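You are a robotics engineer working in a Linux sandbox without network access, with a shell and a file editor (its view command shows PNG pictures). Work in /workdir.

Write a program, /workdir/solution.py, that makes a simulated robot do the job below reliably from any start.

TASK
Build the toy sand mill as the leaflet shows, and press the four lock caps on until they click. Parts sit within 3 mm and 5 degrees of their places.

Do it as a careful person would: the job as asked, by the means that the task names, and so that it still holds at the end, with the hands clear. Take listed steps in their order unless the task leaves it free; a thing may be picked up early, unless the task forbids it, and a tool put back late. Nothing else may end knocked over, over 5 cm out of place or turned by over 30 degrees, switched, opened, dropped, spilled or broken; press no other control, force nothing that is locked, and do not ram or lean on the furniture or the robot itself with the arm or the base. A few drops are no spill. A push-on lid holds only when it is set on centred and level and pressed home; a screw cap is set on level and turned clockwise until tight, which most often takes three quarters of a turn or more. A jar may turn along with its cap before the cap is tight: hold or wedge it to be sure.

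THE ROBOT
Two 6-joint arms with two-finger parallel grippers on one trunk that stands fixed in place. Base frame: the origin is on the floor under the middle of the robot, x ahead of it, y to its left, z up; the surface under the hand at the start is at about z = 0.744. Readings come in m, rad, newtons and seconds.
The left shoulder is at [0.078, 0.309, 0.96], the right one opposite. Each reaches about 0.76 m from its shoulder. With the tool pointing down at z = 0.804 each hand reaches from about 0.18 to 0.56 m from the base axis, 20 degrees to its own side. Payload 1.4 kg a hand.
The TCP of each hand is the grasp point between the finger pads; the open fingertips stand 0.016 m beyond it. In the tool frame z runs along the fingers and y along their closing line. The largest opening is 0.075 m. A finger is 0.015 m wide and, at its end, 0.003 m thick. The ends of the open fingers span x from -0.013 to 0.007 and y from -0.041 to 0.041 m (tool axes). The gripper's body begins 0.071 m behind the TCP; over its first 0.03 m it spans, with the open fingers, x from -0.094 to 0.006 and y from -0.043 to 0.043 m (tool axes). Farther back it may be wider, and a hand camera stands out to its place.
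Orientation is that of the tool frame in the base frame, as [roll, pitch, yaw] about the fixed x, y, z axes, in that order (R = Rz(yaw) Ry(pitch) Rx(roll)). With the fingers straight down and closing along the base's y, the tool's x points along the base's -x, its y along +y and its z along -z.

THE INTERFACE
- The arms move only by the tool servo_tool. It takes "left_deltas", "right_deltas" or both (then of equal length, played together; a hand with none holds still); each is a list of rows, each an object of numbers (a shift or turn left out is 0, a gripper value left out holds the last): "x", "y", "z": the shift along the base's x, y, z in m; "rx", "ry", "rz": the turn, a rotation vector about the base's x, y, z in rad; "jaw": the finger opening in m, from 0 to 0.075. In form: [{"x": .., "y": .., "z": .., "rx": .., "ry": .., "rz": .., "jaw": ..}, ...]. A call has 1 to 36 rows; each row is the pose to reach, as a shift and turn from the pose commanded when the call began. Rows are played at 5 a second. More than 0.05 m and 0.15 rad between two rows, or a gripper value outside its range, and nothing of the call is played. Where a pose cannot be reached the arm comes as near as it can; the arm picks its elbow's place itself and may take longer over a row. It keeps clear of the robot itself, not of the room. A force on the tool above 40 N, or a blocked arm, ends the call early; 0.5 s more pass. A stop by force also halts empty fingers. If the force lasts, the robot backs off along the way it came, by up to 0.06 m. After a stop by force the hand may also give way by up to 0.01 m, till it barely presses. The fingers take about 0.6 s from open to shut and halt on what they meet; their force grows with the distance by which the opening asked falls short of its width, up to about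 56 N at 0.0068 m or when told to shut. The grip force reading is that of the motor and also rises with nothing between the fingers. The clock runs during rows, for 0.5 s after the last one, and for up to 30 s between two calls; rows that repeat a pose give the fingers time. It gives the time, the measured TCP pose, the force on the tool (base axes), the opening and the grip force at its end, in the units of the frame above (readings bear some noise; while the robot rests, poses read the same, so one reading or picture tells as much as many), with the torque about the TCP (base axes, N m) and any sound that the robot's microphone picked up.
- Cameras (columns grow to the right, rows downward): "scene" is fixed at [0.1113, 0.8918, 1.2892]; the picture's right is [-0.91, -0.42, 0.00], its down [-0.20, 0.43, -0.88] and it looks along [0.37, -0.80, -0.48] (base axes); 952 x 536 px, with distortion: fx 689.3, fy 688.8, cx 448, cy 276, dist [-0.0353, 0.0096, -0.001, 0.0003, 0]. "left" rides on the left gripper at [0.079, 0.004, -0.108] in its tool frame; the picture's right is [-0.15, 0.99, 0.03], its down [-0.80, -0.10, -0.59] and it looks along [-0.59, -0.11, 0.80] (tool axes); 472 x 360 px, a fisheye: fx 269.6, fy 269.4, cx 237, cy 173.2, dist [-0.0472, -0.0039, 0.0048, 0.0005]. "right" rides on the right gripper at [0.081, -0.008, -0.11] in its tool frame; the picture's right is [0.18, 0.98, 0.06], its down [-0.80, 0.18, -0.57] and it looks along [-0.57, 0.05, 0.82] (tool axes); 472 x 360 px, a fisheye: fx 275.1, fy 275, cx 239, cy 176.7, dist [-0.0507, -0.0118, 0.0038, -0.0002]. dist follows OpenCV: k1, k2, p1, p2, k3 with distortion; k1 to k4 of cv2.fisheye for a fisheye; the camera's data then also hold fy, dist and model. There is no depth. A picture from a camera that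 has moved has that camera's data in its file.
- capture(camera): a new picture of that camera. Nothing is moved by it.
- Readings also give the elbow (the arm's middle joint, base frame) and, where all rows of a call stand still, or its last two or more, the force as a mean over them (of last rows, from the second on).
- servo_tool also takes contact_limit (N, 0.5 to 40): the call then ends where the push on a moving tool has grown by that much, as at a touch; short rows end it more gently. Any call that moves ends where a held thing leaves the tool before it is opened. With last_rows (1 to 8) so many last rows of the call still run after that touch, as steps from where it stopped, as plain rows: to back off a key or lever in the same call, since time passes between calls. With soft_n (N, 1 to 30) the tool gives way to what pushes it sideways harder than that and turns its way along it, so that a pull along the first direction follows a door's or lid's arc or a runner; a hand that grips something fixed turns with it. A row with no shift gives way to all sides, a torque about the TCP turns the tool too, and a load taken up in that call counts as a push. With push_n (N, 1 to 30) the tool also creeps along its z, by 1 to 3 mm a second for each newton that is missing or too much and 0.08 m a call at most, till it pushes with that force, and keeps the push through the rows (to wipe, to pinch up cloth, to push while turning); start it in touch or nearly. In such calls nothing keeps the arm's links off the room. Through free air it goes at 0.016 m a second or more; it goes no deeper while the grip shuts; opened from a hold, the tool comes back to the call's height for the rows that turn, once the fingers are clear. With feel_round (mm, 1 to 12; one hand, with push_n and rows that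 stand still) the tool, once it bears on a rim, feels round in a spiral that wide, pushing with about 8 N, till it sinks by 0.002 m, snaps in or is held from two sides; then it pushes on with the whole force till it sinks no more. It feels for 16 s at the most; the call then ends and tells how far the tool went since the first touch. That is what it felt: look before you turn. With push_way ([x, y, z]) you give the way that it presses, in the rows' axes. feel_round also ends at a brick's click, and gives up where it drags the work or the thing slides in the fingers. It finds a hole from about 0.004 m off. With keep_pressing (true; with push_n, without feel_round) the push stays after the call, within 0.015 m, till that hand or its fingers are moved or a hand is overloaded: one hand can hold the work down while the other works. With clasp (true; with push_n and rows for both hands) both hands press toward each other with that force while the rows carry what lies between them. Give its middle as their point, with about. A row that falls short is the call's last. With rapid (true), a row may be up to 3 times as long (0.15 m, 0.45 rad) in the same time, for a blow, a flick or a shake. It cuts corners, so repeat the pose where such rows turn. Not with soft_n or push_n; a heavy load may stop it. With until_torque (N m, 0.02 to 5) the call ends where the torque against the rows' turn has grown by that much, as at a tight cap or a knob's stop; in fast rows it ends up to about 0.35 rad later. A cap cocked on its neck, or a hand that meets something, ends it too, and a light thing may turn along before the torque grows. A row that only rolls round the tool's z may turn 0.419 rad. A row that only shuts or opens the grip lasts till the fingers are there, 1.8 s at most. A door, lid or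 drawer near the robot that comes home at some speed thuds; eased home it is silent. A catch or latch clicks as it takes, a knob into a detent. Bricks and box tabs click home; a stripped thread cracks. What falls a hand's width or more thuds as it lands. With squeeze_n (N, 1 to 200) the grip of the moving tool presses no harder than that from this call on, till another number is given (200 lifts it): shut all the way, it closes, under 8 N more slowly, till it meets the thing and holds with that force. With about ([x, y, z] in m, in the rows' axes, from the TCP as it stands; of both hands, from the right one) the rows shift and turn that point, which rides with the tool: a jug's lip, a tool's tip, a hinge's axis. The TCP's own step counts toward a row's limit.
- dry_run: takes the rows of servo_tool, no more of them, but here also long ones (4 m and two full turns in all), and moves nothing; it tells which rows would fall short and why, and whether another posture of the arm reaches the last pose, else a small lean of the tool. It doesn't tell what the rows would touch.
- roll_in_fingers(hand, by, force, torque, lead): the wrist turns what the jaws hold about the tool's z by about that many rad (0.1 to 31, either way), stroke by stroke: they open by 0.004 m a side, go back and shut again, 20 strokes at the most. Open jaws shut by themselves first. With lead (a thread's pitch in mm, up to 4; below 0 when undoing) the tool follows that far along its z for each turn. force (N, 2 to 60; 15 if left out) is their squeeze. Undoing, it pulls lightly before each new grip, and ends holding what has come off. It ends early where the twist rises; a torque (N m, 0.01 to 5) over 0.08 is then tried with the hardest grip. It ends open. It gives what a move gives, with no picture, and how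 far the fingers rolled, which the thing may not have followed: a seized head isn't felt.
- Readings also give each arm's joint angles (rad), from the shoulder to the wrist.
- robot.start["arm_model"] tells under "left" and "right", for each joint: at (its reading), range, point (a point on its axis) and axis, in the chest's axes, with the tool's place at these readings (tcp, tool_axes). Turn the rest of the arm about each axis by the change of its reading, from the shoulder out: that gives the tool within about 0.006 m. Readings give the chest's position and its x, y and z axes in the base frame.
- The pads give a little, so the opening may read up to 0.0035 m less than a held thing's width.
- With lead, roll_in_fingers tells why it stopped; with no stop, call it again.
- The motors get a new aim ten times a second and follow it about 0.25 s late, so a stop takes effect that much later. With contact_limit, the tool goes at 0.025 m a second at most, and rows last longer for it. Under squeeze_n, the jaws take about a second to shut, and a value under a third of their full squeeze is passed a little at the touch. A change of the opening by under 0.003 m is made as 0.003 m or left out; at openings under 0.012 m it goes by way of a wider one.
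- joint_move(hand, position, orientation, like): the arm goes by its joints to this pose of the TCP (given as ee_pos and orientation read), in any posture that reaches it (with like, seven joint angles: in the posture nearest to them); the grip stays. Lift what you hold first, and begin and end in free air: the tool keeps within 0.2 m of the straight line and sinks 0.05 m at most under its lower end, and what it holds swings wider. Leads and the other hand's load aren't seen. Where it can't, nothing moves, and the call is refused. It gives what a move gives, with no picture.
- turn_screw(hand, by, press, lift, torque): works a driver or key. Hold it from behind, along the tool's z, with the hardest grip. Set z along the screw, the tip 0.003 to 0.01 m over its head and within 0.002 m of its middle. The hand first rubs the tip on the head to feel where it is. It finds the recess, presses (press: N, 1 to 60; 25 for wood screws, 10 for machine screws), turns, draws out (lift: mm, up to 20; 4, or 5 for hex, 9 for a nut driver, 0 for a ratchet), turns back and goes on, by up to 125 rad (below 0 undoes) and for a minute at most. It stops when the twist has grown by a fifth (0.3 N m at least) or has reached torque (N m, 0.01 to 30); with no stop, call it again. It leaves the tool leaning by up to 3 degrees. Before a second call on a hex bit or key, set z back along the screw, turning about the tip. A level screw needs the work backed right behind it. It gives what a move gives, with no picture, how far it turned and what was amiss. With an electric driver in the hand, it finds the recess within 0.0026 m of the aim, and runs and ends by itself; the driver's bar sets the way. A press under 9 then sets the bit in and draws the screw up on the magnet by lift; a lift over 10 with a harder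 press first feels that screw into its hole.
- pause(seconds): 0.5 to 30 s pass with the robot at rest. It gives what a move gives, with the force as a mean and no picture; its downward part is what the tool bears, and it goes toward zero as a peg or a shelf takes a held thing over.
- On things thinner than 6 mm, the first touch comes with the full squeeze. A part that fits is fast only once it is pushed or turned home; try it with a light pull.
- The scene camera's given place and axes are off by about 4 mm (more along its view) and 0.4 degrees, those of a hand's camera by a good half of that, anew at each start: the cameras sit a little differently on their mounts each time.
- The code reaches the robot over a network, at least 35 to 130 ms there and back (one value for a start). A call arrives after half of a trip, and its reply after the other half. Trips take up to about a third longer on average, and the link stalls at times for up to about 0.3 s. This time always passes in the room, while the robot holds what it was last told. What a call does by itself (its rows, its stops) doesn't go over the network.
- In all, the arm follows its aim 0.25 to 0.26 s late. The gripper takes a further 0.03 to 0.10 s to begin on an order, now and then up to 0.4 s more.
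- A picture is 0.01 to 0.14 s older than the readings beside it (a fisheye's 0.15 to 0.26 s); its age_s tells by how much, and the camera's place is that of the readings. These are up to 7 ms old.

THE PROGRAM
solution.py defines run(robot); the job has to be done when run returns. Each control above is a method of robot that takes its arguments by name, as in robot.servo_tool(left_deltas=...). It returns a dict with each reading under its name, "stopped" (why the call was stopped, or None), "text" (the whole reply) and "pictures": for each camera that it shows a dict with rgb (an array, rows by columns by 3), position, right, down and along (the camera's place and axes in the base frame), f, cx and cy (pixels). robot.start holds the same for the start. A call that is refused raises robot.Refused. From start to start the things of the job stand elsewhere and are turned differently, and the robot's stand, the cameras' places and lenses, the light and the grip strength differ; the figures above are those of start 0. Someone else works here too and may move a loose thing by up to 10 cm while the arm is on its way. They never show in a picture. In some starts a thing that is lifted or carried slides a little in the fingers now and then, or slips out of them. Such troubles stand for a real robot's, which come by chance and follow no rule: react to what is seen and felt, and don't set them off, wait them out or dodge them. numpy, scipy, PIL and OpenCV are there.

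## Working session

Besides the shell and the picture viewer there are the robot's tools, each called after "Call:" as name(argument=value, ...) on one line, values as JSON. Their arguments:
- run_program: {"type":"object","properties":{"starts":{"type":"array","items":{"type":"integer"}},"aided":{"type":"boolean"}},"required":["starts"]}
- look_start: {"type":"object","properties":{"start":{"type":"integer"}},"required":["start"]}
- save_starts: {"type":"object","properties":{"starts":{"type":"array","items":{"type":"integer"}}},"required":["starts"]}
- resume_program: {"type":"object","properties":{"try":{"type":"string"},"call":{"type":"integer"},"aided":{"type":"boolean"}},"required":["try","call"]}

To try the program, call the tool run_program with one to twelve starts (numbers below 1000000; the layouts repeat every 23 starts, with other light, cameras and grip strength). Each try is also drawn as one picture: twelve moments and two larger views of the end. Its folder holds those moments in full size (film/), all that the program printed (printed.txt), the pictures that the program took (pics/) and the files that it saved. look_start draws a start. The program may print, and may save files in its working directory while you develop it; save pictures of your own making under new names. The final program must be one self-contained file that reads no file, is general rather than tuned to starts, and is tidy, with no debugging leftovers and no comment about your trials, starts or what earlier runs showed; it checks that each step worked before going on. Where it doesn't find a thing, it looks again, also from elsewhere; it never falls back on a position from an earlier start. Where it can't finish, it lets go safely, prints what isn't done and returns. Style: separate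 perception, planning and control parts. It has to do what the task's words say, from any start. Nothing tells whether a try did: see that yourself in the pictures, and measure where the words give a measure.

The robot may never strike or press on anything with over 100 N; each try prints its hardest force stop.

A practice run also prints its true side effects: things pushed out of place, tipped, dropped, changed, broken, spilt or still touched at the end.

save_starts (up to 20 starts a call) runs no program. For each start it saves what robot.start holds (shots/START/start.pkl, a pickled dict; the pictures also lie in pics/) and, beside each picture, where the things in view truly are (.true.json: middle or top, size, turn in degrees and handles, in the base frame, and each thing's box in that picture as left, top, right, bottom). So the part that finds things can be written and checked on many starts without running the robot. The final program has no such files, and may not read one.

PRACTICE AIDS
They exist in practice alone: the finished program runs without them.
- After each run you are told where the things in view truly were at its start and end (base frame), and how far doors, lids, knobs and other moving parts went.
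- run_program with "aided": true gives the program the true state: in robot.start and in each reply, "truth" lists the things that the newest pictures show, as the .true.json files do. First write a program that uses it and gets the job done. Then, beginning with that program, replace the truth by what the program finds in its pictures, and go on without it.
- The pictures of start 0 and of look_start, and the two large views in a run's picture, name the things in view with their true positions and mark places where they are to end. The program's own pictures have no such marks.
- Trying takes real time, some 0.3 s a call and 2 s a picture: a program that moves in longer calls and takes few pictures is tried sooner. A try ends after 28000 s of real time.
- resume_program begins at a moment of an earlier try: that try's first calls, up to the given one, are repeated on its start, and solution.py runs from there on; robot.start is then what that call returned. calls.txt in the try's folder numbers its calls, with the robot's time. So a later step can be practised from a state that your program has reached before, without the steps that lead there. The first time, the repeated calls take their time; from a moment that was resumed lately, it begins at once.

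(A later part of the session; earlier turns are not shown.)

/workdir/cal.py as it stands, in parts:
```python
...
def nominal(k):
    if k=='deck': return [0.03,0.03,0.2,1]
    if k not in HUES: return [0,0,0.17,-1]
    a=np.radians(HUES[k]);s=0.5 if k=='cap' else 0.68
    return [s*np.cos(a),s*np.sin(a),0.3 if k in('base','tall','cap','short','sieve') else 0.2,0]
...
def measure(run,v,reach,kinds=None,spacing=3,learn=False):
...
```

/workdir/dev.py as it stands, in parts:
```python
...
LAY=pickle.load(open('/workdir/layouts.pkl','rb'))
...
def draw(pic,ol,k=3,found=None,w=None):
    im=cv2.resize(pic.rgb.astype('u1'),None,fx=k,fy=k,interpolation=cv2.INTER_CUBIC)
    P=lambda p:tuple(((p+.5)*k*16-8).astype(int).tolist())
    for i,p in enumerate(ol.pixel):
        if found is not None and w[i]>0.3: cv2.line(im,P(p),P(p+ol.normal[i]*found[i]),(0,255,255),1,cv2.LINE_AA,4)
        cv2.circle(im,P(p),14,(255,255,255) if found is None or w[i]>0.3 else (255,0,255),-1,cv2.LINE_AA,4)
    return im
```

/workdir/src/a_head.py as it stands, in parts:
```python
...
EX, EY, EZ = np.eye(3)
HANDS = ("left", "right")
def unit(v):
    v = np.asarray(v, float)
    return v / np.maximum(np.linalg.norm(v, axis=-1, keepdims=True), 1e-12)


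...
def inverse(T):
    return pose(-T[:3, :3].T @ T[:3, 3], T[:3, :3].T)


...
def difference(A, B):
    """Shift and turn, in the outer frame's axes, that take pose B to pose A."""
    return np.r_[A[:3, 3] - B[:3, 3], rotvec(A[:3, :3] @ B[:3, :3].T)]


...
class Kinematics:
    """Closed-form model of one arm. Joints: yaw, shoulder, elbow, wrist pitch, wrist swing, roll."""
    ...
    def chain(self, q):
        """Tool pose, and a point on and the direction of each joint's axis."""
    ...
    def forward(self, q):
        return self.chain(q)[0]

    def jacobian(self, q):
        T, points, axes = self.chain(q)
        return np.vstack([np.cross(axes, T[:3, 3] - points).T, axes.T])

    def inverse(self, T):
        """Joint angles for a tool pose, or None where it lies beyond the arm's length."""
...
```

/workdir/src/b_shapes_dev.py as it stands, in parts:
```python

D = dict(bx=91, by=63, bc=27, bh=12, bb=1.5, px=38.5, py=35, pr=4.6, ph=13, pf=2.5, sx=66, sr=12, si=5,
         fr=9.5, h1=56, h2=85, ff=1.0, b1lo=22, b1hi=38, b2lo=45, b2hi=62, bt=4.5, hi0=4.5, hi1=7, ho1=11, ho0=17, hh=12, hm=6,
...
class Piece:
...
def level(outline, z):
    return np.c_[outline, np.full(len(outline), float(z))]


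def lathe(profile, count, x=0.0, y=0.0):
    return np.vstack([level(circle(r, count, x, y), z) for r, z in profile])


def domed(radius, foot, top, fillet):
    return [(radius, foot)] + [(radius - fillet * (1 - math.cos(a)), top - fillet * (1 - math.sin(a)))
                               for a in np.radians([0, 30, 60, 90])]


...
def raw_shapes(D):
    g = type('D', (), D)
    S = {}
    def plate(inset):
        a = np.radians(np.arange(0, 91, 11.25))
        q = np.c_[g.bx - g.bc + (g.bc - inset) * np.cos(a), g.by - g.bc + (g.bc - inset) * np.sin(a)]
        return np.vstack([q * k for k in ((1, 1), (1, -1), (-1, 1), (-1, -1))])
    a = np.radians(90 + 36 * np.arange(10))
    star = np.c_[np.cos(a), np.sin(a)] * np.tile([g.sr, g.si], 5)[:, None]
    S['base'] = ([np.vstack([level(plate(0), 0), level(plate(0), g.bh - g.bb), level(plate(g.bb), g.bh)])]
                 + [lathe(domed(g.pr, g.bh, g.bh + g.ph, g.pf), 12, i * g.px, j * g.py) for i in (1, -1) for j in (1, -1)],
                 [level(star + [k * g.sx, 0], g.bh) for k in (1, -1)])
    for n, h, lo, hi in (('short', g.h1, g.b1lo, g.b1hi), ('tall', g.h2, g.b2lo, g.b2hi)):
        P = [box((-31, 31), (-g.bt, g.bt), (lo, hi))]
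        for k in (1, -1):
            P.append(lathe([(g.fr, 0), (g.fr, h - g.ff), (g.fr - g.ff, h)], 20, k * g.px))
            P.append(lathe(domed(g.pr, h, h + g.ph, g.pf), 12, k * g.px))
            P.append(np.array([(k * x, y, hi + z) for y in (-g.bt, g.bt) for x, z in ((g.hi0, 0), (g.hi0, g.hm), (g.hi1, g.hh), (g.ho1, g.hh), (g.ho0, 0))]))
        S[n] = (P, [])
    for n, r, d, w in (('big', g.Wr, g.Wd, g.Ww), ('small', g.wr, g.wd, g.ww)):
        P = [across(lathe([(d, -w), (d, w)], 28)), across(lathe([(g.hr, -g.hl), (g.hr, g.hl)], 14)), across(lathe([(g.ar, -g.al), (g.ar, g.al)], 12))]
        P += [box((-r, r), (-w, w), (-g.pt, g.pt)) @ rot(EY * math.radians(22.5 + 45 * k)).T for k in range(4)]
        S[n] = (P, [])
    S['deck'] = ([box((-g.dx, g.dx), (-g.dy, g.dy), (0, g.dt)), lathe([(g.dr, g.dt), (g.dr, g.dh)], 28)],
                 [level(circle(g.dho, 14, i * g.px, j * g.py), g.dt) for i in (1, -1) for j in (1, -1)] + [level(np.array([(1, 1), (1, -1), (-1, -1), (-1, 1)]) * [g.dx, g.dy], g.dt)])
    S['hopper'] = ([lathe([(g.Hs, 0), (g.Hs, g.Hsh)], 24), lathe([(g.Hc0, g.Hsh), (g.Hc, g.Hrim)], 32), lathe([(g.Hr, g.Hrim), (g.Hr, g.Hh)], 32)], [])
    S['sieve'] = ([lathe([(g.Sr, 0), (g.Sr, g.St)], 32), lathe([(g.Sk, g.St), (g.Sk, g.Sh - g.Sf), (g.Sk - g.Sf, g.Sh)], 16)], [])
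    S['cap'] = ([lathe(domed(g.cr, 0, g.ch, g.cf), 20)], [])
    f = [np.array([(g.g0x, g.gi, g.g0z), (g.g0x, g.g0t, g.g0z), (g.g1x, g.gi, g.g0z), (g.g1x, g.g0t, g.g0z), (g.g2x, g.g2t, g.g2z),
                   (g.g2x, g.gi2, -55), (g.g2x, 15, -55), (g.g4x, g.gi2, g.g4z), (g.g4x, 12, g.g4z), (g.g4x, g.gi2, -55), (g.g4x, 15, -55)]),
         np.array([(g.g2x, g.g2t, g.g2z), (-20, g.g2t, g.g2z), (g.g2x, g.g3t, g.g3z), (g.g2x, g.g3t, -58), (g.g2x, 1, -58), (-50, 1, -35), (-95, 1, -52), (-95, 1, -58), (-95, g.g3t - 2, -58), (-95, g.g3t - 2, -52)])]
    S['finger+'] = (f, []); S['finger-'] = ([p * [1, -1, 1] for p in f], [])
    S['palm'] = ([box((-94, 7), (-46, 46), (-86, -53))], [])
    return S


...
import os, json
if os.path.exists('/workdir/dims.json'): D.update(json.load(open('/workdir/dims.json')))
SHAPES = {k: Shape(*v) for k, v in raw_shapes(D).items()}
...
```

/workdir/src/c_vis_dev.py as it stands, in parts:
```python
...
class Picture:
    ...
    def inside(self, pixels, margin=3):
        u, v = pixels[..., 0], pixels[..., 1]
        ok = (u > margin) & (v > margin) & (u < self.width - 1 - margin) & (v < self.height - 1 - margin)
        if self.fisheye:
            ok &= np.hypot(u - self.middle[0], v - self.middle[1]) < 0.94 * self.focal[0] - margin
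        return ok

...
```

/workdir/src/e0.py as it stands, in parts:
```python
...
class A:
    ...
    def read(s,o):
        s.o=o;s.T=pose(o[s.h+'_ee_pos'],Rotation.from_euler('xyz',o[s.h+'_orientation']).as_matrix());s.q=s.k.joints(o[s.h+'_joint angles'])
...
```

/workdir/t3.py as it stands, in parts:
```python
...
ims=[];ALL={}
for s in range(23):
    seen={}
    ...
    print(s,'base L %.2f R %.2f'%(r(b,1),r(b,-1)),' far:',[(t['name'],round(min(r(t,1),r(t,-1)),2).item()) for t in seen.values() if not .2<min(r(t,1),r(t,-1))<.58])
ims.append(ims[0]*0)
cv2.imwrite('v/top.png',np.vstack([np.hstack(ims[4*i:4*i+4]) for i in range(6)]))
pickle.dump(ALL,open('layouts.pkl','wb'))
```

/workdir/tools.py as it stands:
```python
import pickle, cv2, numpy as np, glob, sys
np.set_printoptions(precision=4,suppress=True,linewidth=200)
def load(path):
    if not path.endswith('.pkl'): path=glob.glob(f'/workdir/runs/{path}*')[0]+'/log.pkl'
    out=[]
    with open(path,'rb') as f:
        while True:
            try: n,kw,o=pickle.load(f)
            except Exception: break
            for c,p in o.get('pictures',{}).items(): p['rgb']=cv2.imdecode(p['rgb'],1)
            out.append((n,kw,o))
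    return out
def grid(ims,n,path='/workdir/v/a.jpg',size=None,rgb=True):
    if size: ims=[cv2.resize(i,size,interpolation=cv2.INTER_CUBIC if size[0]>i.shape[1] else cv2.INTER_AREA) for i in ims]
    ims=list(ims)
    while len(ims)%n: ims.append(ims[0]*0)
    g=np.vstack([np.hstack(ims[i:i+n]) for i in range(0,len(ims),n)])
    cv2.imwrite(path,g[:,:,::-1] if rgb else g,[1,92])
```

```bash
cd /workdir; cat > t7.py <<'E'
from cal import *
runs=pickle.load(open('cal.pkl','rb'));best={}
for run in runs:
    for v in run['views']:
        pic,B,ol,d,w,m=measure(run,v,3,learn=True)
        for i in range(14):
            n=(ol.body==i).sum();P=B[i][1][:3,3];el=abs(unit(P)@B[i][1][:3,2])
            if n and pic.inside(ol.pixel[ol.body==i],12).all() and (el<0.75 or B[i][0] in('base','deck')) and n>best.get(B[i][0],(0,))[0]: best[B[i][0]]=(n,run,v,i)
ims=[]
for k,(n,run,v,i) in best.items():
    pic,B,ol,d,w,m=measure(run,v,3,learn=True,spacing=2);p=ol.pixel[ol.body==i];c=(p.min(0)+p.max(0))/2;s=np.ptp(p,axis=0).max()*1.15
    kk=max(2,int(500/s));im=draw(pic,ol,kk,d,w);ims.append(cv2.getRectSubPix(im,(500,500),tuple(c*kk)))
grid(ims,3)
E
timeout 300 python3 t7.py
```

```text
(no output)
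```

View /workdir/v/a.jpg

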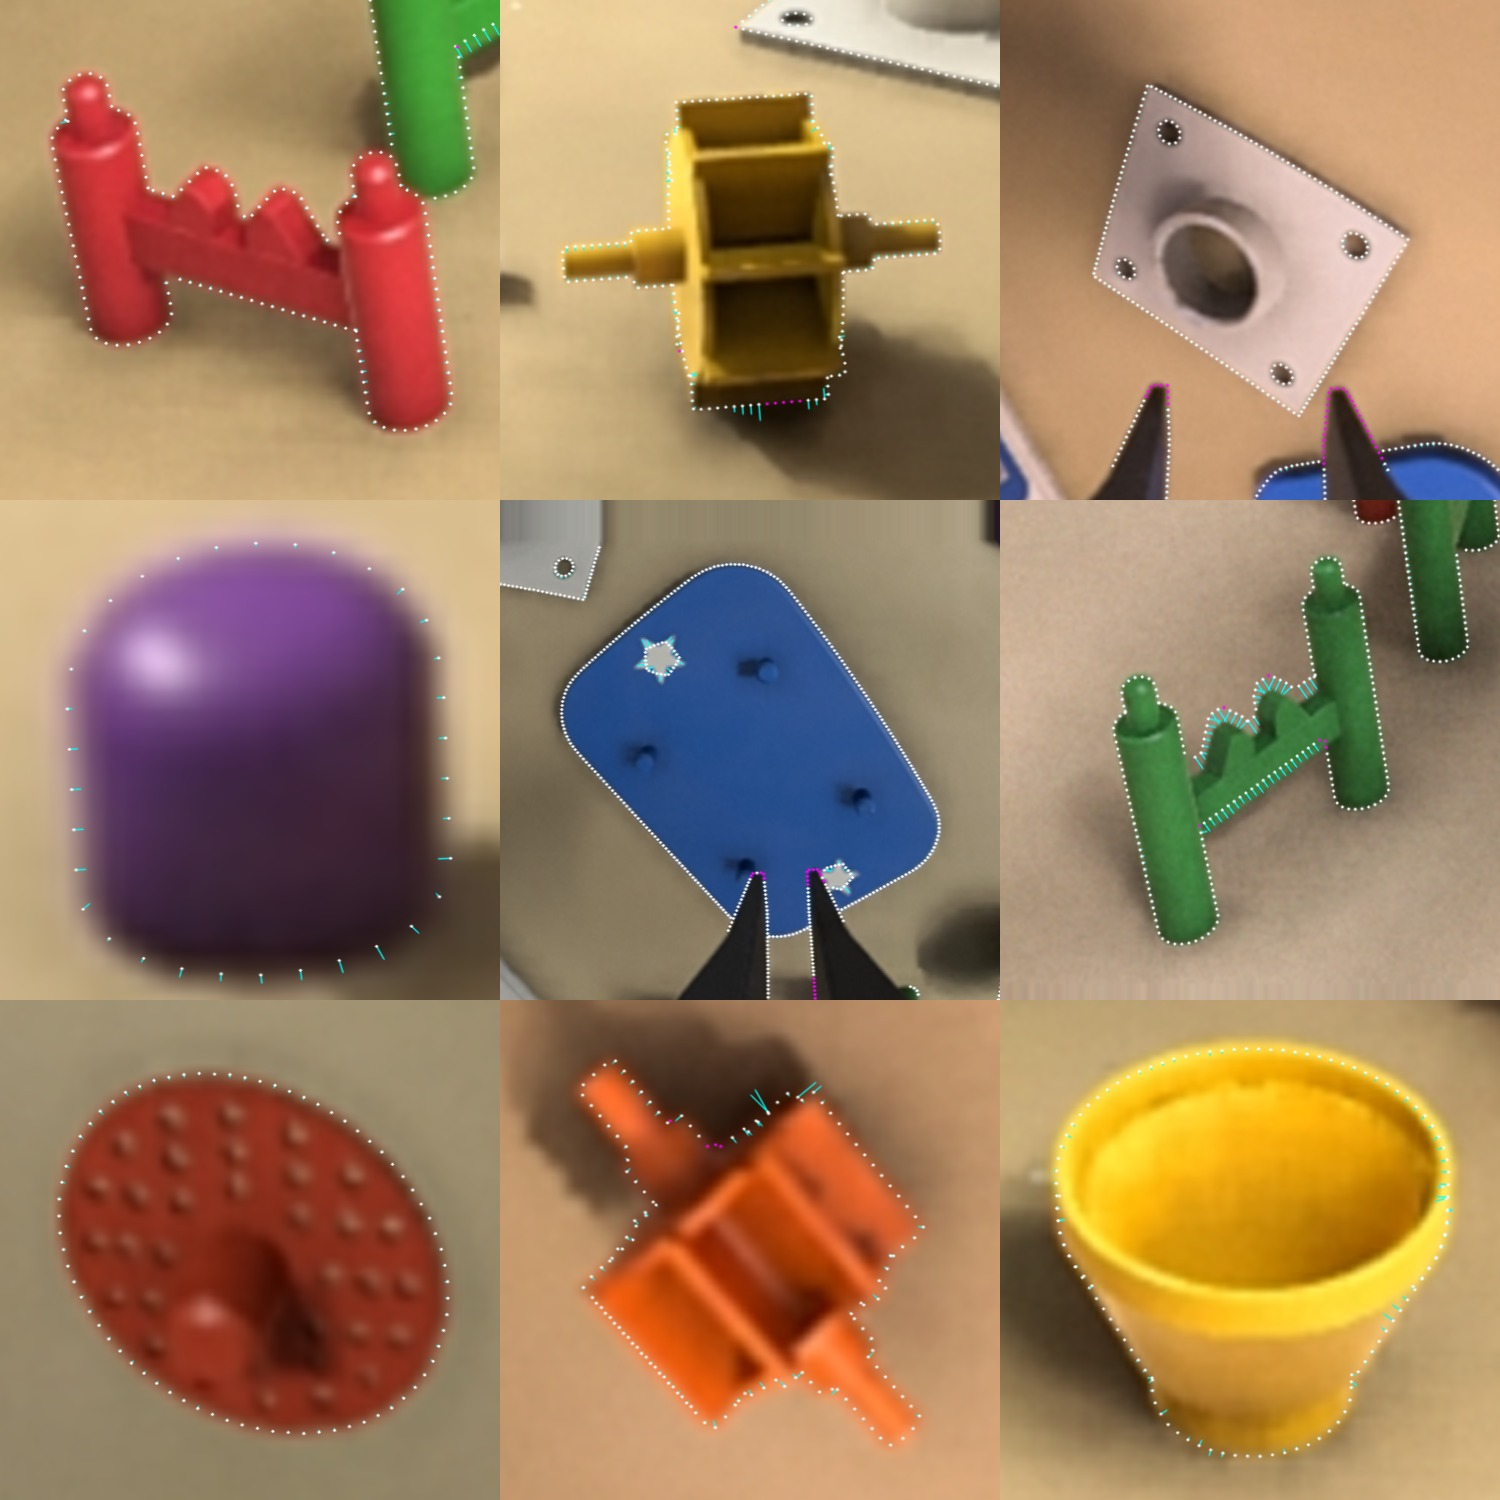

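```bash
cd /workdir; python3 - <<'E'
import json
s=open('src/b_shapes_dev.py').read()
s=s.replace("np.radians(90 + 36 * np.arange(10))","np.radians(g.sa * 5 + 36 * np.arange(10))").replace("D = dict(","D = dict(sa=0, fb=0.8, cb=0.8, bb0=0.8, ")
s=s.replace("level(plate(0), 0), level(plate(0), g.bh","level(plate(g.bb0), 0), level(plate(0), 1.2), level(plate(0), g.bh")
s=s.replace("lathe([(g.fr, 0), (g.fr, h - g.ff)","lathe([(g.fr - g.fb, 0), (g.fr, 1.2), (g.fr, h - g.ff)")
s=s.replace("lathe(domed(g.cr, 0, g.ch, g.cf), 20)","lathe([(g.cr - g.cb, 0)] + domed(g.cr, 1.2, g.ch, g.cf), 20)")
open('src/b_shapes_dev.py','w').write(s)
D=json.load(open('dims.json'));D.update(sr=13,si=5.5,b2lo=34,b2hi=50,Hc=34.5,Hr=36.3,Hh=53.5,Hrim=45);json.dump(D,open('dims.json','w'))
s=open('cal.py').read().replace("return [0,0,0.17,-1]","return [0,0,0.3,-1]");open('cal.py','w').write(s)
E
export OMP_NUM_THREADS=1; timeout 200 python3 cal.py 8 save | tail -3; (LAM=0 timeout 200 python3 cal.py 6 | tail -3 > o1 & LAM=0.1 PIX=-0.5 timeout 200 python3 cal.py 6 | tail -3 > o2; wait; LAM=0.1 timeout 200 python3 cal.py 6 | tail -3 > o3 &  LAM=0.6 timeout 200 python3 cal.py 6 | tail -3 > o4; wait); cat o1; head -1 o2; cat o3; head -1 o4
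python3 -c "
from dev import *
import collections
S=collections.defaultdict(list)
for l in LAY.values():
    s=[t['size'][0] for t in l if t['name']=='mill base'][0]/0.182
    for t in l: S[t['name']].append(np.array(t['size'])/s*1000)
for k,v in S.items(): print(k,np.mean(v,0).round(2),np.std(v,0).round(2))
"
```

```text
7 bias -0.18 {'base': '0.01/0.16/1.00', 'base*': '0.00/1.19/0.86', 'short': '0.01/0.24/0.99', 'big': '0.01/0.50/0.96', 'tall': '0.02/0.25/0.97', 'deck*': '-0.03/0.19/0.98', 'sieve': '0.02/0.16/0.97', 'cap': '-0.01/0.22/1.00', 'finger+': '0.00/0.29/0.90', 'finger-': '-0.02/0.30/0.91', 'small': '-0.03/0.38/0.92', 'hopper': '0.02/0.49/0.99'}
20.65249276161194
{'sa': 0.0, 'fb': -0.27, 'cb': 0.02, 'bb0': 1.35, 'bx': 90.59, 'by': 62.92, 'bc': 29.02, 'bh': 11.27, 'bb': 1.77, 'px': 38.26, 'py': 34.45, 'pr': 4.92, 'ph': 13.5, 'pf': 3.27, 'sx': 70.76, 'sr': 11.85, 'si': 5.94, 'fr': 9.26, 'h1': 55.63, 'h2': 83.58, 'ff': 1.62, 'b1lo': 22.09, 'b1hi': 36.95, 'b2lo': 32.49, 'b2hi': 47.52, 'bt': 4.73, 'hi0': 4.64, 'hi1': 7.21, 'ho1': 12.56, 'ho0': 18.89, 'hh': 11.81, 'hm': 7.26, 'Wr': 36.07, 'Wd': 29.56, 'Ww': 16.12, 'wr': 26.61, 'wd': 20.45, 'ww': 16.18, 'pt': 1.41, 'ar': 3.92, 'al': 44.74, 'hr': 6.56, 'hl': 28.24, 'dx': 52.2, 'dy': 48.14, 'dt': 5.05, 'dr': 22, 'di': 18.5, 'dh': 21, 'dho': 4.53, 'Hr': 35.68, 'Hh': 52.31, 'Hrim': 43.39, 'Hc': 35.74, 'Hc0': 20.67, 'Hs': 18.5, 'Hsh': 10.15, 'Sr': 32.67, 'St': 2.24, 'Sk': 7.82, 'Sh': 22.12, 'Sf': 1.46, 'cr': 9.07, 'ch': 14.96, 'cf': 3.67, 'cfz': 4, 'g0x': 5.86, 'g0z': 16.57, 'g0t': 2.77, 'g1x': -7.25, 'g2x': 5.53, 'g2z': -12, 'g2t': 8.08, 'g3z': -50, 'g3t': 27, 'g4x': -49.87, 'g4z': -35, 'gi': -0.1, 'gi2': 1.4}
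5 bias -0.16 {'base': '0.02/0.16/1.00', 'base*': '0.01/1.16/0.85', 'short': '-0.00/0.24/0.99', 'big': '-0.01/0.75/0.96', 'tall': '0.02/0.24/0.97', 'deck*': '-0.03/0.20/0.98', 'sieve': '0.02/0.16/0.97', 'cap': '-0.00/0.22/1.00', 'finger+': '0.00/0.29/0.90', 'finger-': '-0.02/0.30/0.91', 'small': '-0.03/0.46/0.91', 'hopper': '0.02/0.60/0.98'}
16.14514136314392
{'sa': 0.01, 'fb': -0.27, 'cb': 0.08, 'bb0': 1.43, 'bx': 90.59, 'by': 62.92, 'bc': 29.07, 'bh': 11.23, 'bb': 1.82, 'px': 38.28, 'py': 34.46, 'pr': 4.89, 'ph': 13.72, 'pf': 3.5, 'sx': 70.72, 'sr': 11.91, 'si': 6.06, 'fr': 9.17, 'h1': 55.46, 'h2': 83.33, 'ff': 1.44, 'b1lo': 22.12, 'b1hi': 36.92, 'b2lo': 32.58, 'b2hi': 47.51, 'bt': 4.72, 'hi0': 4.68, 'hi1': 7.17, 'ho1': 12.57, 'ho0': 18.78, 'hh': 11.71, 'hm': 6.97, 'Wr': 36.09, 'Wd': 29.45, 'Ww': 15.88, 'wr': 26.59, 'wd': 20.58, 'ww': 16.05, 'pt': 1.7, 'ar': 4.03, 'al': 44.63, 'hr': 6.5, 'hl': 28.28, 'dx': 52.19, 'dy': 48.12, 'dt': 5.05, 'dr': 22, 'di': 18.5, 'dh': 21, 'dho': 4.56, 'Hr': 35.1, 'Hh': 52.61, 'Hrim': 43.03, 'Hc': 35.39, 'Hc0': 19.33, 'Hs': 18.55, 'Hsh': 10.54, 'Sr': 32.65, 'St': 2.21, 'Sk': 7.8, 'Sh': 21.99, 'Sf': 1.44, 'cr': 9.08, 'ch': 14.99, 'cf': 3.98, 'cfz': 4, 'g0x': 5.84, 'g0z': 16.58, 'g0t': 2.77, 'g1x': -7.23, 'g2x': 5.54, 'g2z': -12, 'g2t': 8.06, 'g3z': -50, 'g3t': 27, 'g4x': -49.87, 'g4z': -35, 'gi': -0.09, 'gi2': 1.4}
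5 bias -0.17 {'base': '0.01/0.16/1.00', 'base*': '0.00/1.18/0.86', 'short': '0.00/0.24/0.99', 'big': '0.01/0.56/0.96', 'tall': '0.02/0.25/0.97', 'deck*': '-0.03/0.20/0.98', 'sieve': '0.02/0.16/0.97', 'cap': '-0.00/0.22/1.00', 'finger+': '0.01/0.30/0.90', 'finger-': '-0.03/0.31/0.91', 'small': '-0.02/0.40/0.92', 'hopper': '0.03/0.49/0.98'}
5 bias -0.17 {'base': '0.02/0.16/1.00', 'base*': '0.01/1.20/0.86', 'short': '0.00/0.23/0.99', 'big': '0.01/0.55/0.96', 'tall': '0.02/0.24/0.97', 'deck*': '-0.03/0.19/0.98', 'sieve': '0.02/0.15/0.97', 'cap': '-0.00/0.22/1.00', 'finger+': '0.00/0.29/0.90', 'finger-': '-0.02/0.30/0.91', 'small': '-0.03/0.40/0.91', 'hopper': '0.03/0.49/0.98'}
16.56276535987854
{'sa': 0.01, 'fb': -0.25, 'cb': 0.05, 'bb0': 1.39, 'bx': 90.6, 'by': 62.93, 'bc': 29.05, 'bh': 11.26, 'bb': 1.8, 'px': 38.27, 'py': 34.46, 'pr': 4.9, 'ph': 13.63, 'pf': 3.35, 'sx': 70.74, 'sr': 11.87, 'si': 6.0, 'fr': 9.22, 'h1': 55.52, 'h2': 83.44, 'ff': 1.48, 'b1lo': 22.12, 'b1hi': 36.95, 'b2lo': 32.54, 'b2hi': 47.52, 'bt': 4.73, 'hi0': 4.66, 'hi1': 7.18, 'ho1': 12.56, 'ho0': 18.85, 'hh': 11.78, 'hm': 7.08, 'Wr': 36.02, 'Wd': 29.49, 'Ww': 16.01, 'wr': 26.59, 'wd': 20.54, 'ww': 16.13, 'pt': 1.54, 'ar': 3.96, 'al': 44.67, 'hr': 6.52, 'hl': 28.25, 'dx': 52.2, 'dy': 48.13, 'dt': 5.04, 'dr': 22, 'di': 18.5, 'dh': 21, 'dho': 4.55, 'Hr': 35.58, 'Hh': 52.28, 'Hrim': 43.53, 'Hc': 35.68, 'Hc0': 20.15, 'Hs': 18.52, 'Hsh': 10.21, 'Sr': 32.66, 'St': 2.22, 'Sk': 7.81, 'Sh': 22.02, 'Sf': 1.41, 'cr': 9.08, 'ch': 14.97, 'cf': 3.83, 'cfz': 4, 'g0x': 5.85, 'g0z': 16.57, 'g0t': 2.77, 'g1x': -7.25, 'g2x': 5.53, 'g2z': -12, 'g2t': 8.07, 'g3z': -50, 'g3t': 27, 'g4x': -49.87, 'g4z': -35, 'gi': -0.09, 'gi2': 1.4}
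5 bias -0.18 {'base': '0.01/0.17/1.00', 'base*': '-0.00/1.16/0.86', 'short': '0.01/0.24/0.99', 'big': '0.00/0.51/0.96', 'tall': '0.02/0.27/0.97', 'deck*': '-0.03/0.19/0.98', 'sieve': '0.01/0.16/0.97', 'cap': '-0.01/0.23/1.00', 'finger+': '0.00/0.29/0.90', 'finger-': '-0.02/0.30/0.91', 'small': '-0.02/0.39/0.92', 'hopper': '0.03/0.53/0.99'}
mill base [182.   126.48  24.9 ] [0.   0.44 0.29]
short side frame [95.86 19.26 68.88] [0.33 0.3  0.28]
big paddle wheel [68.4  90.04 68.4 ] [0.32 0.36 0.32]
tall side frame [95.86 19.26 97.77] [0.33 0.3  0.35]
small paddle wheel [50.53 90.04 50.53] [0.3  0.36 0.3 ]
top deck [103.54  95.86  21.08] [0.31 0.33 0.31]
sand hopper [72.78 72.78 53.61] [0.3  0.3  0.33]
hopper sieve [65.54 65.54 22.94] [0.36 0.36 0.3 ]
lock cap [18.31 18.31 16.36] [0.28 0.28 0.26]
leaflet [413.19 189.87 260.7 ] [0. 0. 0.]
```

```bash
cd /workdir; cat > t8.py <<'E'
from dev import *
runs=pickle.load(open('cal.pkl','rb'));st=pickle.load(open('shots/0/start.pkl','rb'));data=[]
for run in runs:
  for h in HANDS:
    K=Kinematics(h,st);V=[v for v in run['views'] if v['cam']==h]
    if len(V)<5: continue
    print(run['name'],h,len(V),'mount',difference(run['M'][h],run['M0'][h])*1000)
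    E=[];Q=[];DQ=[];TT=[];TR=[]
    for v in V:
        Tr=v['C0']@inverse(run['M0'][h]);Tt=v['C']@inverse(run['M'][h]);q=K.inverse(Tr)
        E.append(difference(Tt,Tr));Q.append(q);DQ.append(np.linalg.solve(K.jacobian(q),E[-1]));TT.append(Tt);TR.append(Tr)
    E,Q,DQ=map(np.array,(E,Q,DQ));data.append((run['name'],h,Q,E,TT,TR,[v['cov'] for v in V],[v['o'] for v in V]))
    print(' E mean',(E.mean(0)*1000).round(1),'sd',(E.std(0)*1000).round(1));print(' dq mean',(DQ.mean(0)*1000).round(1),'sd',(DQ.std(0)*1000).round(1))
    if run['name']=='005_start3' and h=='left':
        for q,e,dq in list(zip(Q,E,DQ))[:26]: print(q.round(2),(e*1000).round(1),(dq*1000).round(0))
pickle.dump(data,open('kin.pkl','wb'))
E
timeout 300 python3 t8.py
```

```text
005_start0 left 45 mount [ 1.6337 -1.4496 -0.7932  0.6204  0.4095  0.9666]
 E mean [ 0.4  3.8 -3.1 53.7 39.1 -2.9] sd [ 2.6  5.   3.5 20.9 19.7  9. ]
 dq mean [-11.6  44.9 -50.1  60.9 -46.2   0.6] sd [13.4  7.6 24.6 20.3  5.9 14.7]
005_start0 right 13 mount [ 1.1625  0.6924 -1.4992 -0.4549 -0.0811 -0.2267]
 E mean [ -0.8  -0.8   2.3   7.6 -15.1  -2. ] sd [1.1 1.3 0.7 2.7 4.5 3. ]
 dq mean [ -1.5 -23.8  26.5 -19.6  -1.6   0.6] sd [3.  2.1 7.7 5.  3.5 3.7]
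005_start3 left 46 mount [-1.2956 -1.1434  1.1423  0.8016 -0.1574 -0.0211]
 E mean [-0.3  8.  -4.2 -0.6 67.1 37.5] sd [ 2.4  6.6  3.1 29.9 11.   7. ]
 dq mean [ 34.4  42.9 -44.2  66.7  28.4 -10.9] sd [15.9 13.5 27.4 22.2  9.9 16.5]
[ 0.37  0.12  1.79  1.25 -0.01  0.36] [  2.2  -6.3   1.6 -50.4  46.7  46.4] [  1.  58. -63.  67.  31. -45.]
[0.51 0.55 1.12 1.29 0.07 1.42] [ -1.4  -5.5  -4.6 -70.8  45.8  46.7] [   3.   74. -112.  110.   31.  -50.]
[-0.07  0.55  1.28  1.29  0.03  1.22] [ -1.9   2.3  -0.5 -26.9  65.7  44.1] [  19.   65. -101.   98.   31.  -25.]
[-0.72  0.05  2.15  0.52 -0.25  0.51] [ 0.1 14.1 -8.4 11.9 70.  27. ] [ 53.  26. -16.  49.  45.   9.]
[0.08 0.17 1.86 1.21 0.19 0.95] [ -0.4  -1.1   2.6 -26.   63.5  49.9] [ 14.  55. -64.  67.  24. -34.]
[-0.46  0.76  0.97  1.4   0.1  -0.17] [ 1.4  8.7  1.6 10.2 64.9 45.7] [  30.   63. -103.  101.   20.  -16.]
[-0.44  0.15  1.73  1.01  0.09  0.2 ] [-3.   7.8 -2.6  3.7 76.7 37.5] [ 33.  42. -42.  70.  27. -12.]
[-0.43 -0.13  2.    1.2  -0.15 -1.03] [-0.3  5.3  0.1  3.2 62.3 36.2] [ 37.  44. -36.  51.  23.  -1.]
[-0.67  0.84  1.06  1.27 -0.15  1.16] [ 1.7 12.8 -1.3 25.8 59.5 50.6] [ 32.  60. -99. 105.  17. -18.]
[-0.57 -0.01  1.94  1.    0.24  1.86] [-0.6 12.  -5.  26.1 84.4 38.7] [ 41.  50. -51.  86.  24.  -2.]
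[-0.58 -0.05  1.98  1.    0.24  1.86] [-0.  13.6 -4.9 24.6 82.8 41.4] [ 49.  47. -46.  83.  26.   3.]
[-0.52 -0.05  1.98  1.03  0.25  1.91] [-1.4 11.1 -4.7 21.2 84.8 39.3] [ 41.  50. -49.  82.  23.  -3.]
[-0.52 -0.01  1.94  1.02  0.25  1.92] [-0.7 12.3 -4.  21.7 85.1 40.3] [ 44.  50. -54.  88.  24.  -1.]
[ 0.1  -0.41  2.17  1.01  0.42  1.17] [ -2.6  -1.   -6.2 -44.5  76.6  27.8] [ 21.  58. -27.  41.  31. -22.]
[-0.73  0.57  1.42  1.06 -0.28  0.14] [ 1.1 13.2 -2.2 18.6 57.4 40.2] [ 37.  30. -39.  66.  24.  -5.]
[-0.36  0.04  1.84  0.81 -0.31  0.75] [ -3.4   5.   -8.3 -17.2  65.6  22.6] [ 27.  34. -31.  56.  37. -14.]
[0.31 0.07 1.81 1.12 0.29 0.17] [  1.9  -2.9   1.1 -51.4  63.1  47. ] [  9.  62. -62.  64.  24. -44.]
[-0.3  -0.13  2.05  0.81  0.16  1.35] [ -4.1   7.9  -8.2 -16.2  82.6  37.4] [ 40.  43. -34.  62.  37. -14.]
[-1.2   0.83  0.7   1.39 -0.12  0.66] [ 7.7 19.2 -7.3 56.2 49.9 37.3] [ 39.  16. -10.  65.  26.  -5.]
[-0.26 -0.56  2.18  1.04 -0.22  0.34] [ -2.4   2.9  -7.6 -24.2  62.9  27.3] [ 47.  41. -10.  24.  44.  -1.]
[-0.33 -0.56  2.18  1.05 -0.23  0.29] [ -1.8   5.   -7.5 -19.5  64.4  26.6] [60. 39. -9. 22. 50. 12.]
[-0.36 -0.61  2.18  1.11 -0.24  0.26] [ -1.6   5.5  -7.5 -18.6  61.2  27.2] [68. 33. -3. 15. 53. 20.]
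[-0.36 -0.53  2.18  1.08 -0.24  0.27] [ -2.7   5.3  -7.  -18.8  66.7  30.2] [ 60.  39. -10.  25.  49.  11.]
[-0.53  0.47  1.61  0.85 -0.06 -0.55] [-0.1 11.5 -1.9 15.1 67.4 41.3] [ 34.  37. -50.  79.  19. -11.]
[-1.01  0.1   2.1   0.71 -0.08  1.16] [ 3.5 19.7 -7.1 42.2 64.3 41.2] [60. 18. -8. 60. 35. 11.]
[-0.46  0.32  1.74  0.82  0.08 -0.8 ] [-1.1  8.5 -2.1 11.  71.7 33.3] [ 28.  38. -47.  77.  20. -11.]
005_start3 right 47 mount [ 1.987   1.8223  0.2543 -0.5725  0.9494 -0.7932]
 E mean [ -1.6   2.2   2.4 -29.1 -46.6  24.6] sd [ 1.8  3.2  1.9 11.1 11.2  7. ]
 dq mean [ 28.6 -26.   23.3 -24.1  49.2  -8. ] sd [ 7.8 13.7 11.5 10.3  9.4  6.3]
005_start10 left 30 mount [-3.4553 -0.4153  0.8802 -0.0361 -1.0659 -0.0556]
 E mean [ -2.5   2.6  -0.2 -22.7  14.6  98.1] sd [ 3.7  2.3  1.6 21.  19.8  6.1]
 dq mean [ 13.   -4.8   5.3   7.    5.2 -92.3] sd [3.6 5.5 9.1 8.3 6.5 3.7]
```

```bash
cd /workdir; cat > t9.py <<'E'
from dev import *
data=pickle.load(open('kin.pkl','rb'));st=pickle.load(open('shots/0/start.pkl','rb'))
def feats(K,q,o,h):
    T,P,A=K.chain(q);J=K.jacobian(q);p=T[:3,3];F={}
    tw=lambda a,c:np.r_[np.cross(a,p-c),a];tr=lambda a:np.r_[a,0,0,0]
    F['off']=J*0.05
    F['baserot']=np.array([tw(EX,K.origin),tw(EY,K.origin)]).T*0.02
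    F['basepos']=np.array([tr(a) for a in np.eye(3)]).T*0.005
    F['tool']=np.array([tr(a)*0.002 for a in T[:3,:3].T]+[tw(a,p)*0.005 for a in T[:3,:3].T]).T
    ms=[(1.5,(P[1]+P[2])/2,2),(1.0,(P[2]+P[3])/2,3),(0.47,(P[3]+P[4])/2,4),(0.4,P[4],5),(0.7,P[4]+A[5]*0.08,6)]
    tau=np.array([sum(m*np.cross(c-P[j],-9.81*EZ)@A[j] for m,c,n in ms if j<n) for j in range(6)])
    F['sag']=(J*tau)[:,1:5]*0.003
    F['len']=np.array([tr(unit(P[i+1]-P[i])) for i in range(4)]+[tr(A[1]),tr(A[4])]).T*0.002
    F['skew']=np.array([tw(a,P[j]) for j in(1,2,3) for a in(unit(P[j]-P[j-1]),np.cross(A[j],unit(P[j]-P[j-1])))]+[tw(unit(P[4]-P[3]),P[4]),tw(np.cross(A[4],A[5]),P[4])]).T*0.005
    F['gain']=J*(q-[0,.3,1.5,1,0,0])*0.01
    F['ecc']=np.c_[J*np.sin(q),J*np.cos(q)]*0.01
    F['ecc2']=np.c_[J*np.sin(2*q),J*np.cos(2*q)]*0.005
    tq=J.T@np.r_[o[h+'_force'],o[h+'_moment']]
    F['back']=J*np.tanh(tq/[.3,.6,.6,.05,.05,.05])*0.003
    F['gsign']=(J*np.tanh(tau/[1,.3,.3,.05,.05,1]))[:,1:5]*0.003
    F['_tau']=tau
    return F
def fit(d,keys,show=False):
    name,h,Q,E,TT,TR,cov,O=d;K=Kinematics(h,st);off=np.zeros(6)
    W=1/np.array([.0007]*3+[.003]*3)
    for it in range(3):
        Fs=[feats(K,q+off,o,h) for q,o in zip(Q,O)]
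        Y=np.array([difference(t,K.forward(q+off))+K.jacobian(q+off)@off for t,q in zip(TT,Q)])
        A=np.array([np.hstack([f[k] for k in keys]) for f in Fs]);w=np.ones(len(Q))
        for r in range(4):
            a=(A*W[None,:,None]*w[:,None,None]).reshape(-1,A.shape[2]);y=(Y*W*w[:,None]).ravel()
            Hh=a.T@a+np.eye(a.shape[1]);x=np.linalg.solve(Hh,a.T@y);R=Y-A@x
            w=1/np.sqrt(1+((R*W)**2).sum(1)/60)
        off=x[:6]*0.05
    C=np.linalg.inv(Hh);loo=np.array([np.linalg.solve(np.eye(6)-(b:=A[i]*W[:,None]*w[i])@C@b.T,R[i]*W)/W for i in range(len(Q))])
    if show:
        i=0
        for k in keys: n=Fs[0][k].shape[1];print('    ',k,x[i:i+n].round(2));i+=n
    return np.median(np.abs(loo),0)*1480,R,Fs
if __name__=='__main__':
  B=['off','tool']
  for keys in [B,B+['baserot'],B+['basepos'],B+['sag'],B+['baserot','basepos','sag']]+[B+['baserot','basepos','sag',k] for k in('len','skew','gain','ecc','ecc2','back','gsign')]+[B+['baserot','basepos','sag','len','skew','gain','ecc','ecc2','back','gsign']]:
    print(keys[2:],*[fit(d,keys)[0].round(1) for d in data if len(d[2])>20])
  for d in data:
    if len(d[2])>40: print(d[:2]);fit(d,keys,True)
E
timeout 300 python3 t9.py
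```

```text
[] [3.  5.6 4.2 8.4 4.1 3.1] [3.3 4.4 3.4 9.2 6.1 4.2] [1.5 1.1 1.5 6.8 7.5 3.3] [1.2 1.4 1.2 7.2 3.4 3.6]
['baserot'] [2.8 5.2 3.5 4.8 5.7 2.8] [3.3 4.2 3.3 8.5 7.3 4.5] [1.2 1.3 0.7 3.6 3.7 2. ] [1.1 1.5 0.7 4.2 3.4 2.8]
['basepos'] [0.9 1.3 1.  5.4 3.  3.5] [1.1 1.3 0.9 4.8 3.7 3.3] [1.  1.3 0.8 5.7 5.  2.8] [0.5 1.  1.1 5.9 2.8 3.1]
['sag'] [2.5 5.7 1.9 8.9 8.2 3. ] [ 2.5  4.4  1.4 10.6  4.8  4.2] [1.2 1.3 0.8 6.4 4.9 2.6] [1.  1.6 1.1 6.7 4.  3.5]
['baserot', 'basepos', 'sag'] [0.9 1.6 1.2 3.3 2.9 2.9] [0.8 1.  0.7 3.4 2.8 3. ] [0.7 1.  0.4 2.3 2.9 1.3] [0.6 1.2 0.7 2.1 2.6 2.5]
['baserot', 'basepos', 'sag', 'len'] [0.7 1.4 1.4 3.3 2.4 2.9] [0.8 1.1 0.7 3.3 3.  3. ] [0.8 1.1 0.4 2.3 3.2 1.2] [0.5 1.1 0.8 1.9 2.2 2.6]
['baserot', 'basepos', 'sag', 'skew'] [1.1 1.4 1.1 3.9 2.8 3.1] [0.9 1.2 0.7 3.  2.5 2.5] [0.8 1.  0.3 2.2 2.9 1.1] [0.6 1.  0.9 2.1 2.1 2.8]
['baserot', 'basepos', 'sag', 'gain'] [0.8 1.5 1.1 1.7 2.7 3.6] [0.8 1.2 0.7 1.6 2.8 3. ] [0.7 1.  0.4 1.5 2.5 1.6] [0.5 1.1 0.7 1.4 3.6 3.4]
['baserot', 'basepos', 'sag', 'ecc'] [0.8 1.4 1.1 1.5 2.7 3.3] [0.7 1.2 0.6 1.8 3.1 3.1] [0.7 0.9 0.4 1.7 2.6 1.7] [0.5 1.  0.8 1.4 4.  2.7]
['baserot', 'basepos', 'sag', 'ecc2'] [0.9 1.5 1.2 1.5 2.4 4. ] [0.8 1.2 0.7 1.7 3.2 3.1] [0.7 1.  0.4 1.6 2.4 1.8] [0.4 1.  0.7 1.6 3.6 3.1]
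['baserot', 'basepos', 'sag', 'back'] [0.7 1.3 0.7 2.9 2.7 3. ] [0.7 0.9 0.5 3.2 2.5 3.7] [0.7 0.6 0.3 2.2 3.2 2.1] [0.4 1.  0.7 2.4 3.1 3.6]
['baserot', 'basepos', 'sag', 'gsign'] [0.7 1.4 1.2 1.6 2.6 3. ] [0.6 1.1 0.6 2.5 2.7 2.9] [0.7 1.1 0.3 1.3 2.3 1.7] [0.5 1.1 0.7 1.9 3.  2.6]
['baserot', 'basepos', 'sag', 'len', 'skew', 'gain', 'ecc', 'ecc2', 'back', 'gsign'] [0.6 1.3 0.7 1.7 2.1 3.2] [0.7 1.1 0.4 1.7 2.4 3.6] [0.6 0.9 0.4 1.7 2.  2.1] [0.4 1.1 0.7 1.2 2.6 3.2]
('005_start0', 'left')
     off [-0.2   0.25 -0.08  1.12 -0.75 -0.08]
     tool [ 0.31 -0.01 -1.04  0.32 -0.41 -0.01]
     baserot [ 0.22 -0.92]
     basepos [ 2.92 -0.52 -1.47]
     sag [ 0.05 -0.01  0.23  0.02]
     len [-1.24 -0.02  0.89 -0.5  -0.6   0.31]
     skew [-1.09 -0.01  0.2  -0.03  0.25  0.04  0.57 -0.45]
     gain [ 0.17  0.34 -0.58 -0.19 -0.2   0.  ]
     ecc [ 0.02  0.11  0.03  0.32 -0.2  -0.21  0.04 -0.04  0.27  0.41 -0.33  0.2 ]
     ecc2 [-0.12 -0.59 -0.5   0.62 -0.2  -0.08 -0.33 -0.08  0.13 -0.15 -0.44  0.04]
     back [ 0.17  0.1  -0.85  0.74  0.29  0.04]
     gsign [ 0.02 -0.    0.82  0.68]
('005_start3', 'left')
     off [ 0.07  0.25 -0.01  1.19  0.52 -0.76]
     tool [-0.02  0.11 -0.33  0.35 -1.01 -0.09]
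     baserot [ 0.05 -0.62]
     basepos [ 3.28  0.7  -0.87]
     sag [-0.18  0.47  0.42  0.12]
     len [-0.12 -0.11  0.1  -1.48 -0.01  0.1 ]
     skew [ 0.03 -0.01  0.32 -0.18 -0.24  0.18 -0.   -0.11]
     gain [ 0.01  0.12 -0.01 -0.16 -0.5   0.33]
     ecc [-0.05  0.29  0.01  0.16 -0.51 -0.82  0.37 -0.12  0.03  0.28 -0.07  0.16]
     ecc2 [ 0.15  0.67  0.1   0.23 -0.55  0.3  -0.2  -0.43 -0.22  0.03 -0.26 -0.13]
     back [ 0.65 -0.63 -0.23  0.12  0.12  0.23]
     gsign [ 0.03 -0.    0.55 -0.09]
('005_start3', 'right')
     off [ 0.29  0.14 -0.04 -0.52  0.67 -0.43]
     tool [-0.03  0.08 -1.34  0.55 -0.45 -0.05]
     baserot [ 0.03 -0.79]
     basepos [-1.08  0.51 -0.43]
     sag [-0.05  0.42  0.21  0.02]
     len [-0.37  0.19  0.28 -0.04  0.13  0.05]
     skew [-0.   -0.02 -0.44 -0.03 -0.67  0.3   0.01 -0.13]
     gain [-0.24  0.34  0.25 -0.22 -0.12 -0.06]
     ecc [-0.06  0.23  0.19 -0.28 -0.13  0.01  0.11 -0.02 -0.04  0.01  0.08 -0.19]
     ecc2 [ 0.4  -0.07  0.44 -0.28 -0.16  0.21 -0.12  0.02 -0.11  0.1  -0.04  0.2 ]
     back [ 0.82 -0.15 -0.05  0.08 -0.04 -0.24]
     gsign [ 0.01 -0.    0.95  0.53]
```

Call:
save_starts(starts=[23,46,34,57,80,39,62,38,30,36,24,25,27,28,37,40])

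```text
shots/23: start.pkl, pics/000_scene.true.json, pics/000_right.true.json, pics/000_left.true.json
shots/46: start.pkl, pics/000_scene.true.json, pics/000_right.true.json, pics/000_left.true.json
shots/34: start.pkl, pics/000_scene.true.json, pics/000_right.true.json, pics/000_left.true.json
shots/57: start.pkl, pics/000_scene.true.json, pics/000_right.true.json, pics/000_left.true.json
shots/80: start.pkl, pics/000_scene.true.json, pics/000_right.true.json, pics/000_left.true.json
shots/39: start.pkl, pics/000_scene.true.json, pics/000_right.true.json, pics/000_left.true.json
shots/62: start.pkl, pics/000_scene.true.json, pics/000_right.true.json, pics/000_left.true.json
shots/38: start.pkl, pics/000_scene.true.json, pics/000_right.true.json, pics/000_left.true.json
shots/30: start.pkl, pics/000_scene.true.json, pics/000_right.true.json, pics/000_left.true.json
shots/36: start.pkl, pics/000_scene.true.json, pics/000_right.true.json, pics/000_left.true.json
shots/24: start.pkl, pics/000_scene.true.json, pics/000_right.true.json, pics/000_left.true.json
shots/25: start.pkl, pics/000_scene.true.json, pics/000_right.true.json, pics/000_left.true.json
shots/27: start.pkl, pics/000_scene.true.json, pics/000_right.true.json, pics/000_left.true.json
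shots/28: start.pkl, pics/000_scene.true.json, pics/000_right.true.json, pics/000_left.true.json
shots/37: start.pkl, pics/000_scene.true.json, pics/000_right.true.json, pics/000_left.true.json
shots/40: start.pkl, pics/000_scene.true.json, pics/000_right.true.json, pics/000_left.true.json
```

```bash
cd /workdir; sed -i 's/^for s in range(23):/import os\nfor s in sorted(map(int,os.listdir("shots")),key=lambda s:(s>22,s%23,s)):/; s/^ims.append(ims\[0\]\*0)/ims=ims[23:]/; s/for i in range(6)/for i in range(4)/; s/str(s),/f"{s} ({s%23})",/' t3.py; python3 t3.py | tail -18
```

```text
21 base L 0.44 R 0.51  far: [('top deck', 0.61)]
22 base L 0.33 R 0.50  far: []
23 base L 0.43 R 0.57  far: [('short side frame', 0.58), ('big paddle wheel', 0.64)]
46 base L 0.43 R 0.57  far: [('short side frame', 0.58), ('big paddle wheel', 0.64)]
24 base L 0.53 R 0.51  far: [('big paddle wheel', 0.6), ('small paddle wheel', 0.64), ('sand hopper', 0.68)]
25 base L 0.53 R 0.66  far: [('short side frame', 0.61), ('lock cap', 0.65)]
27 base L 0.48 R 0.71  far: [('top deck', 0.63)]
28 base L 0.51 R 0.64  far: [('short side frame', 0.62), ('lock cap', 0.63)]
30 base L 0.38 R 0.72  far: [('lock cap', 0.62)]
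34 base L 0.83 R 0.52  far: [('short side frame', 0.66), ('short side frame', 0.76), ('big paddle wheel', 0.73), ('tall side frame', 0.62)]
57 base L 0.83 R 0.52  far: [('short side frame', 0.66), ('short side frame', 0.76), ('big paddle wheel', 0.73), ('tall side frame', 0.62)]
80 base L 0.83 R 0.52  far: [('short side frame', 0.66), ('short side frame', 0.76), ('big paddle wheel', 0.73), ('tall side frame', 0.62)]
36 base L 0.44 R 0.75  far: []
37 base L 0.50 R 0.69  far: [('short side frame', 0.61), ('tall side frame', 0.6), ('top deck', 0.66), ('sand hopper', 0.62)]
38 base L 0.50 R 0.55  far: [('short side frame', 0.65), ('tall side frame', 0.7), ('sand hopper', 0.67), ('lock cap', 0.63), ('lock cap', 0.66)]
39 base L 0.62 R 0.60  far: [('mill base', 0.6), ('top deck', 0.73)]
62 base L 0.62 R 0.60  far: [('mill base', 0.6), ('top deck', 0.73)]
40 base L 0.48 R 0.55  far: [('short side frame', 0.61), ('top deck', 0.67), ('sand hopper', 0.59), ('lock cap', 0.72)]
```

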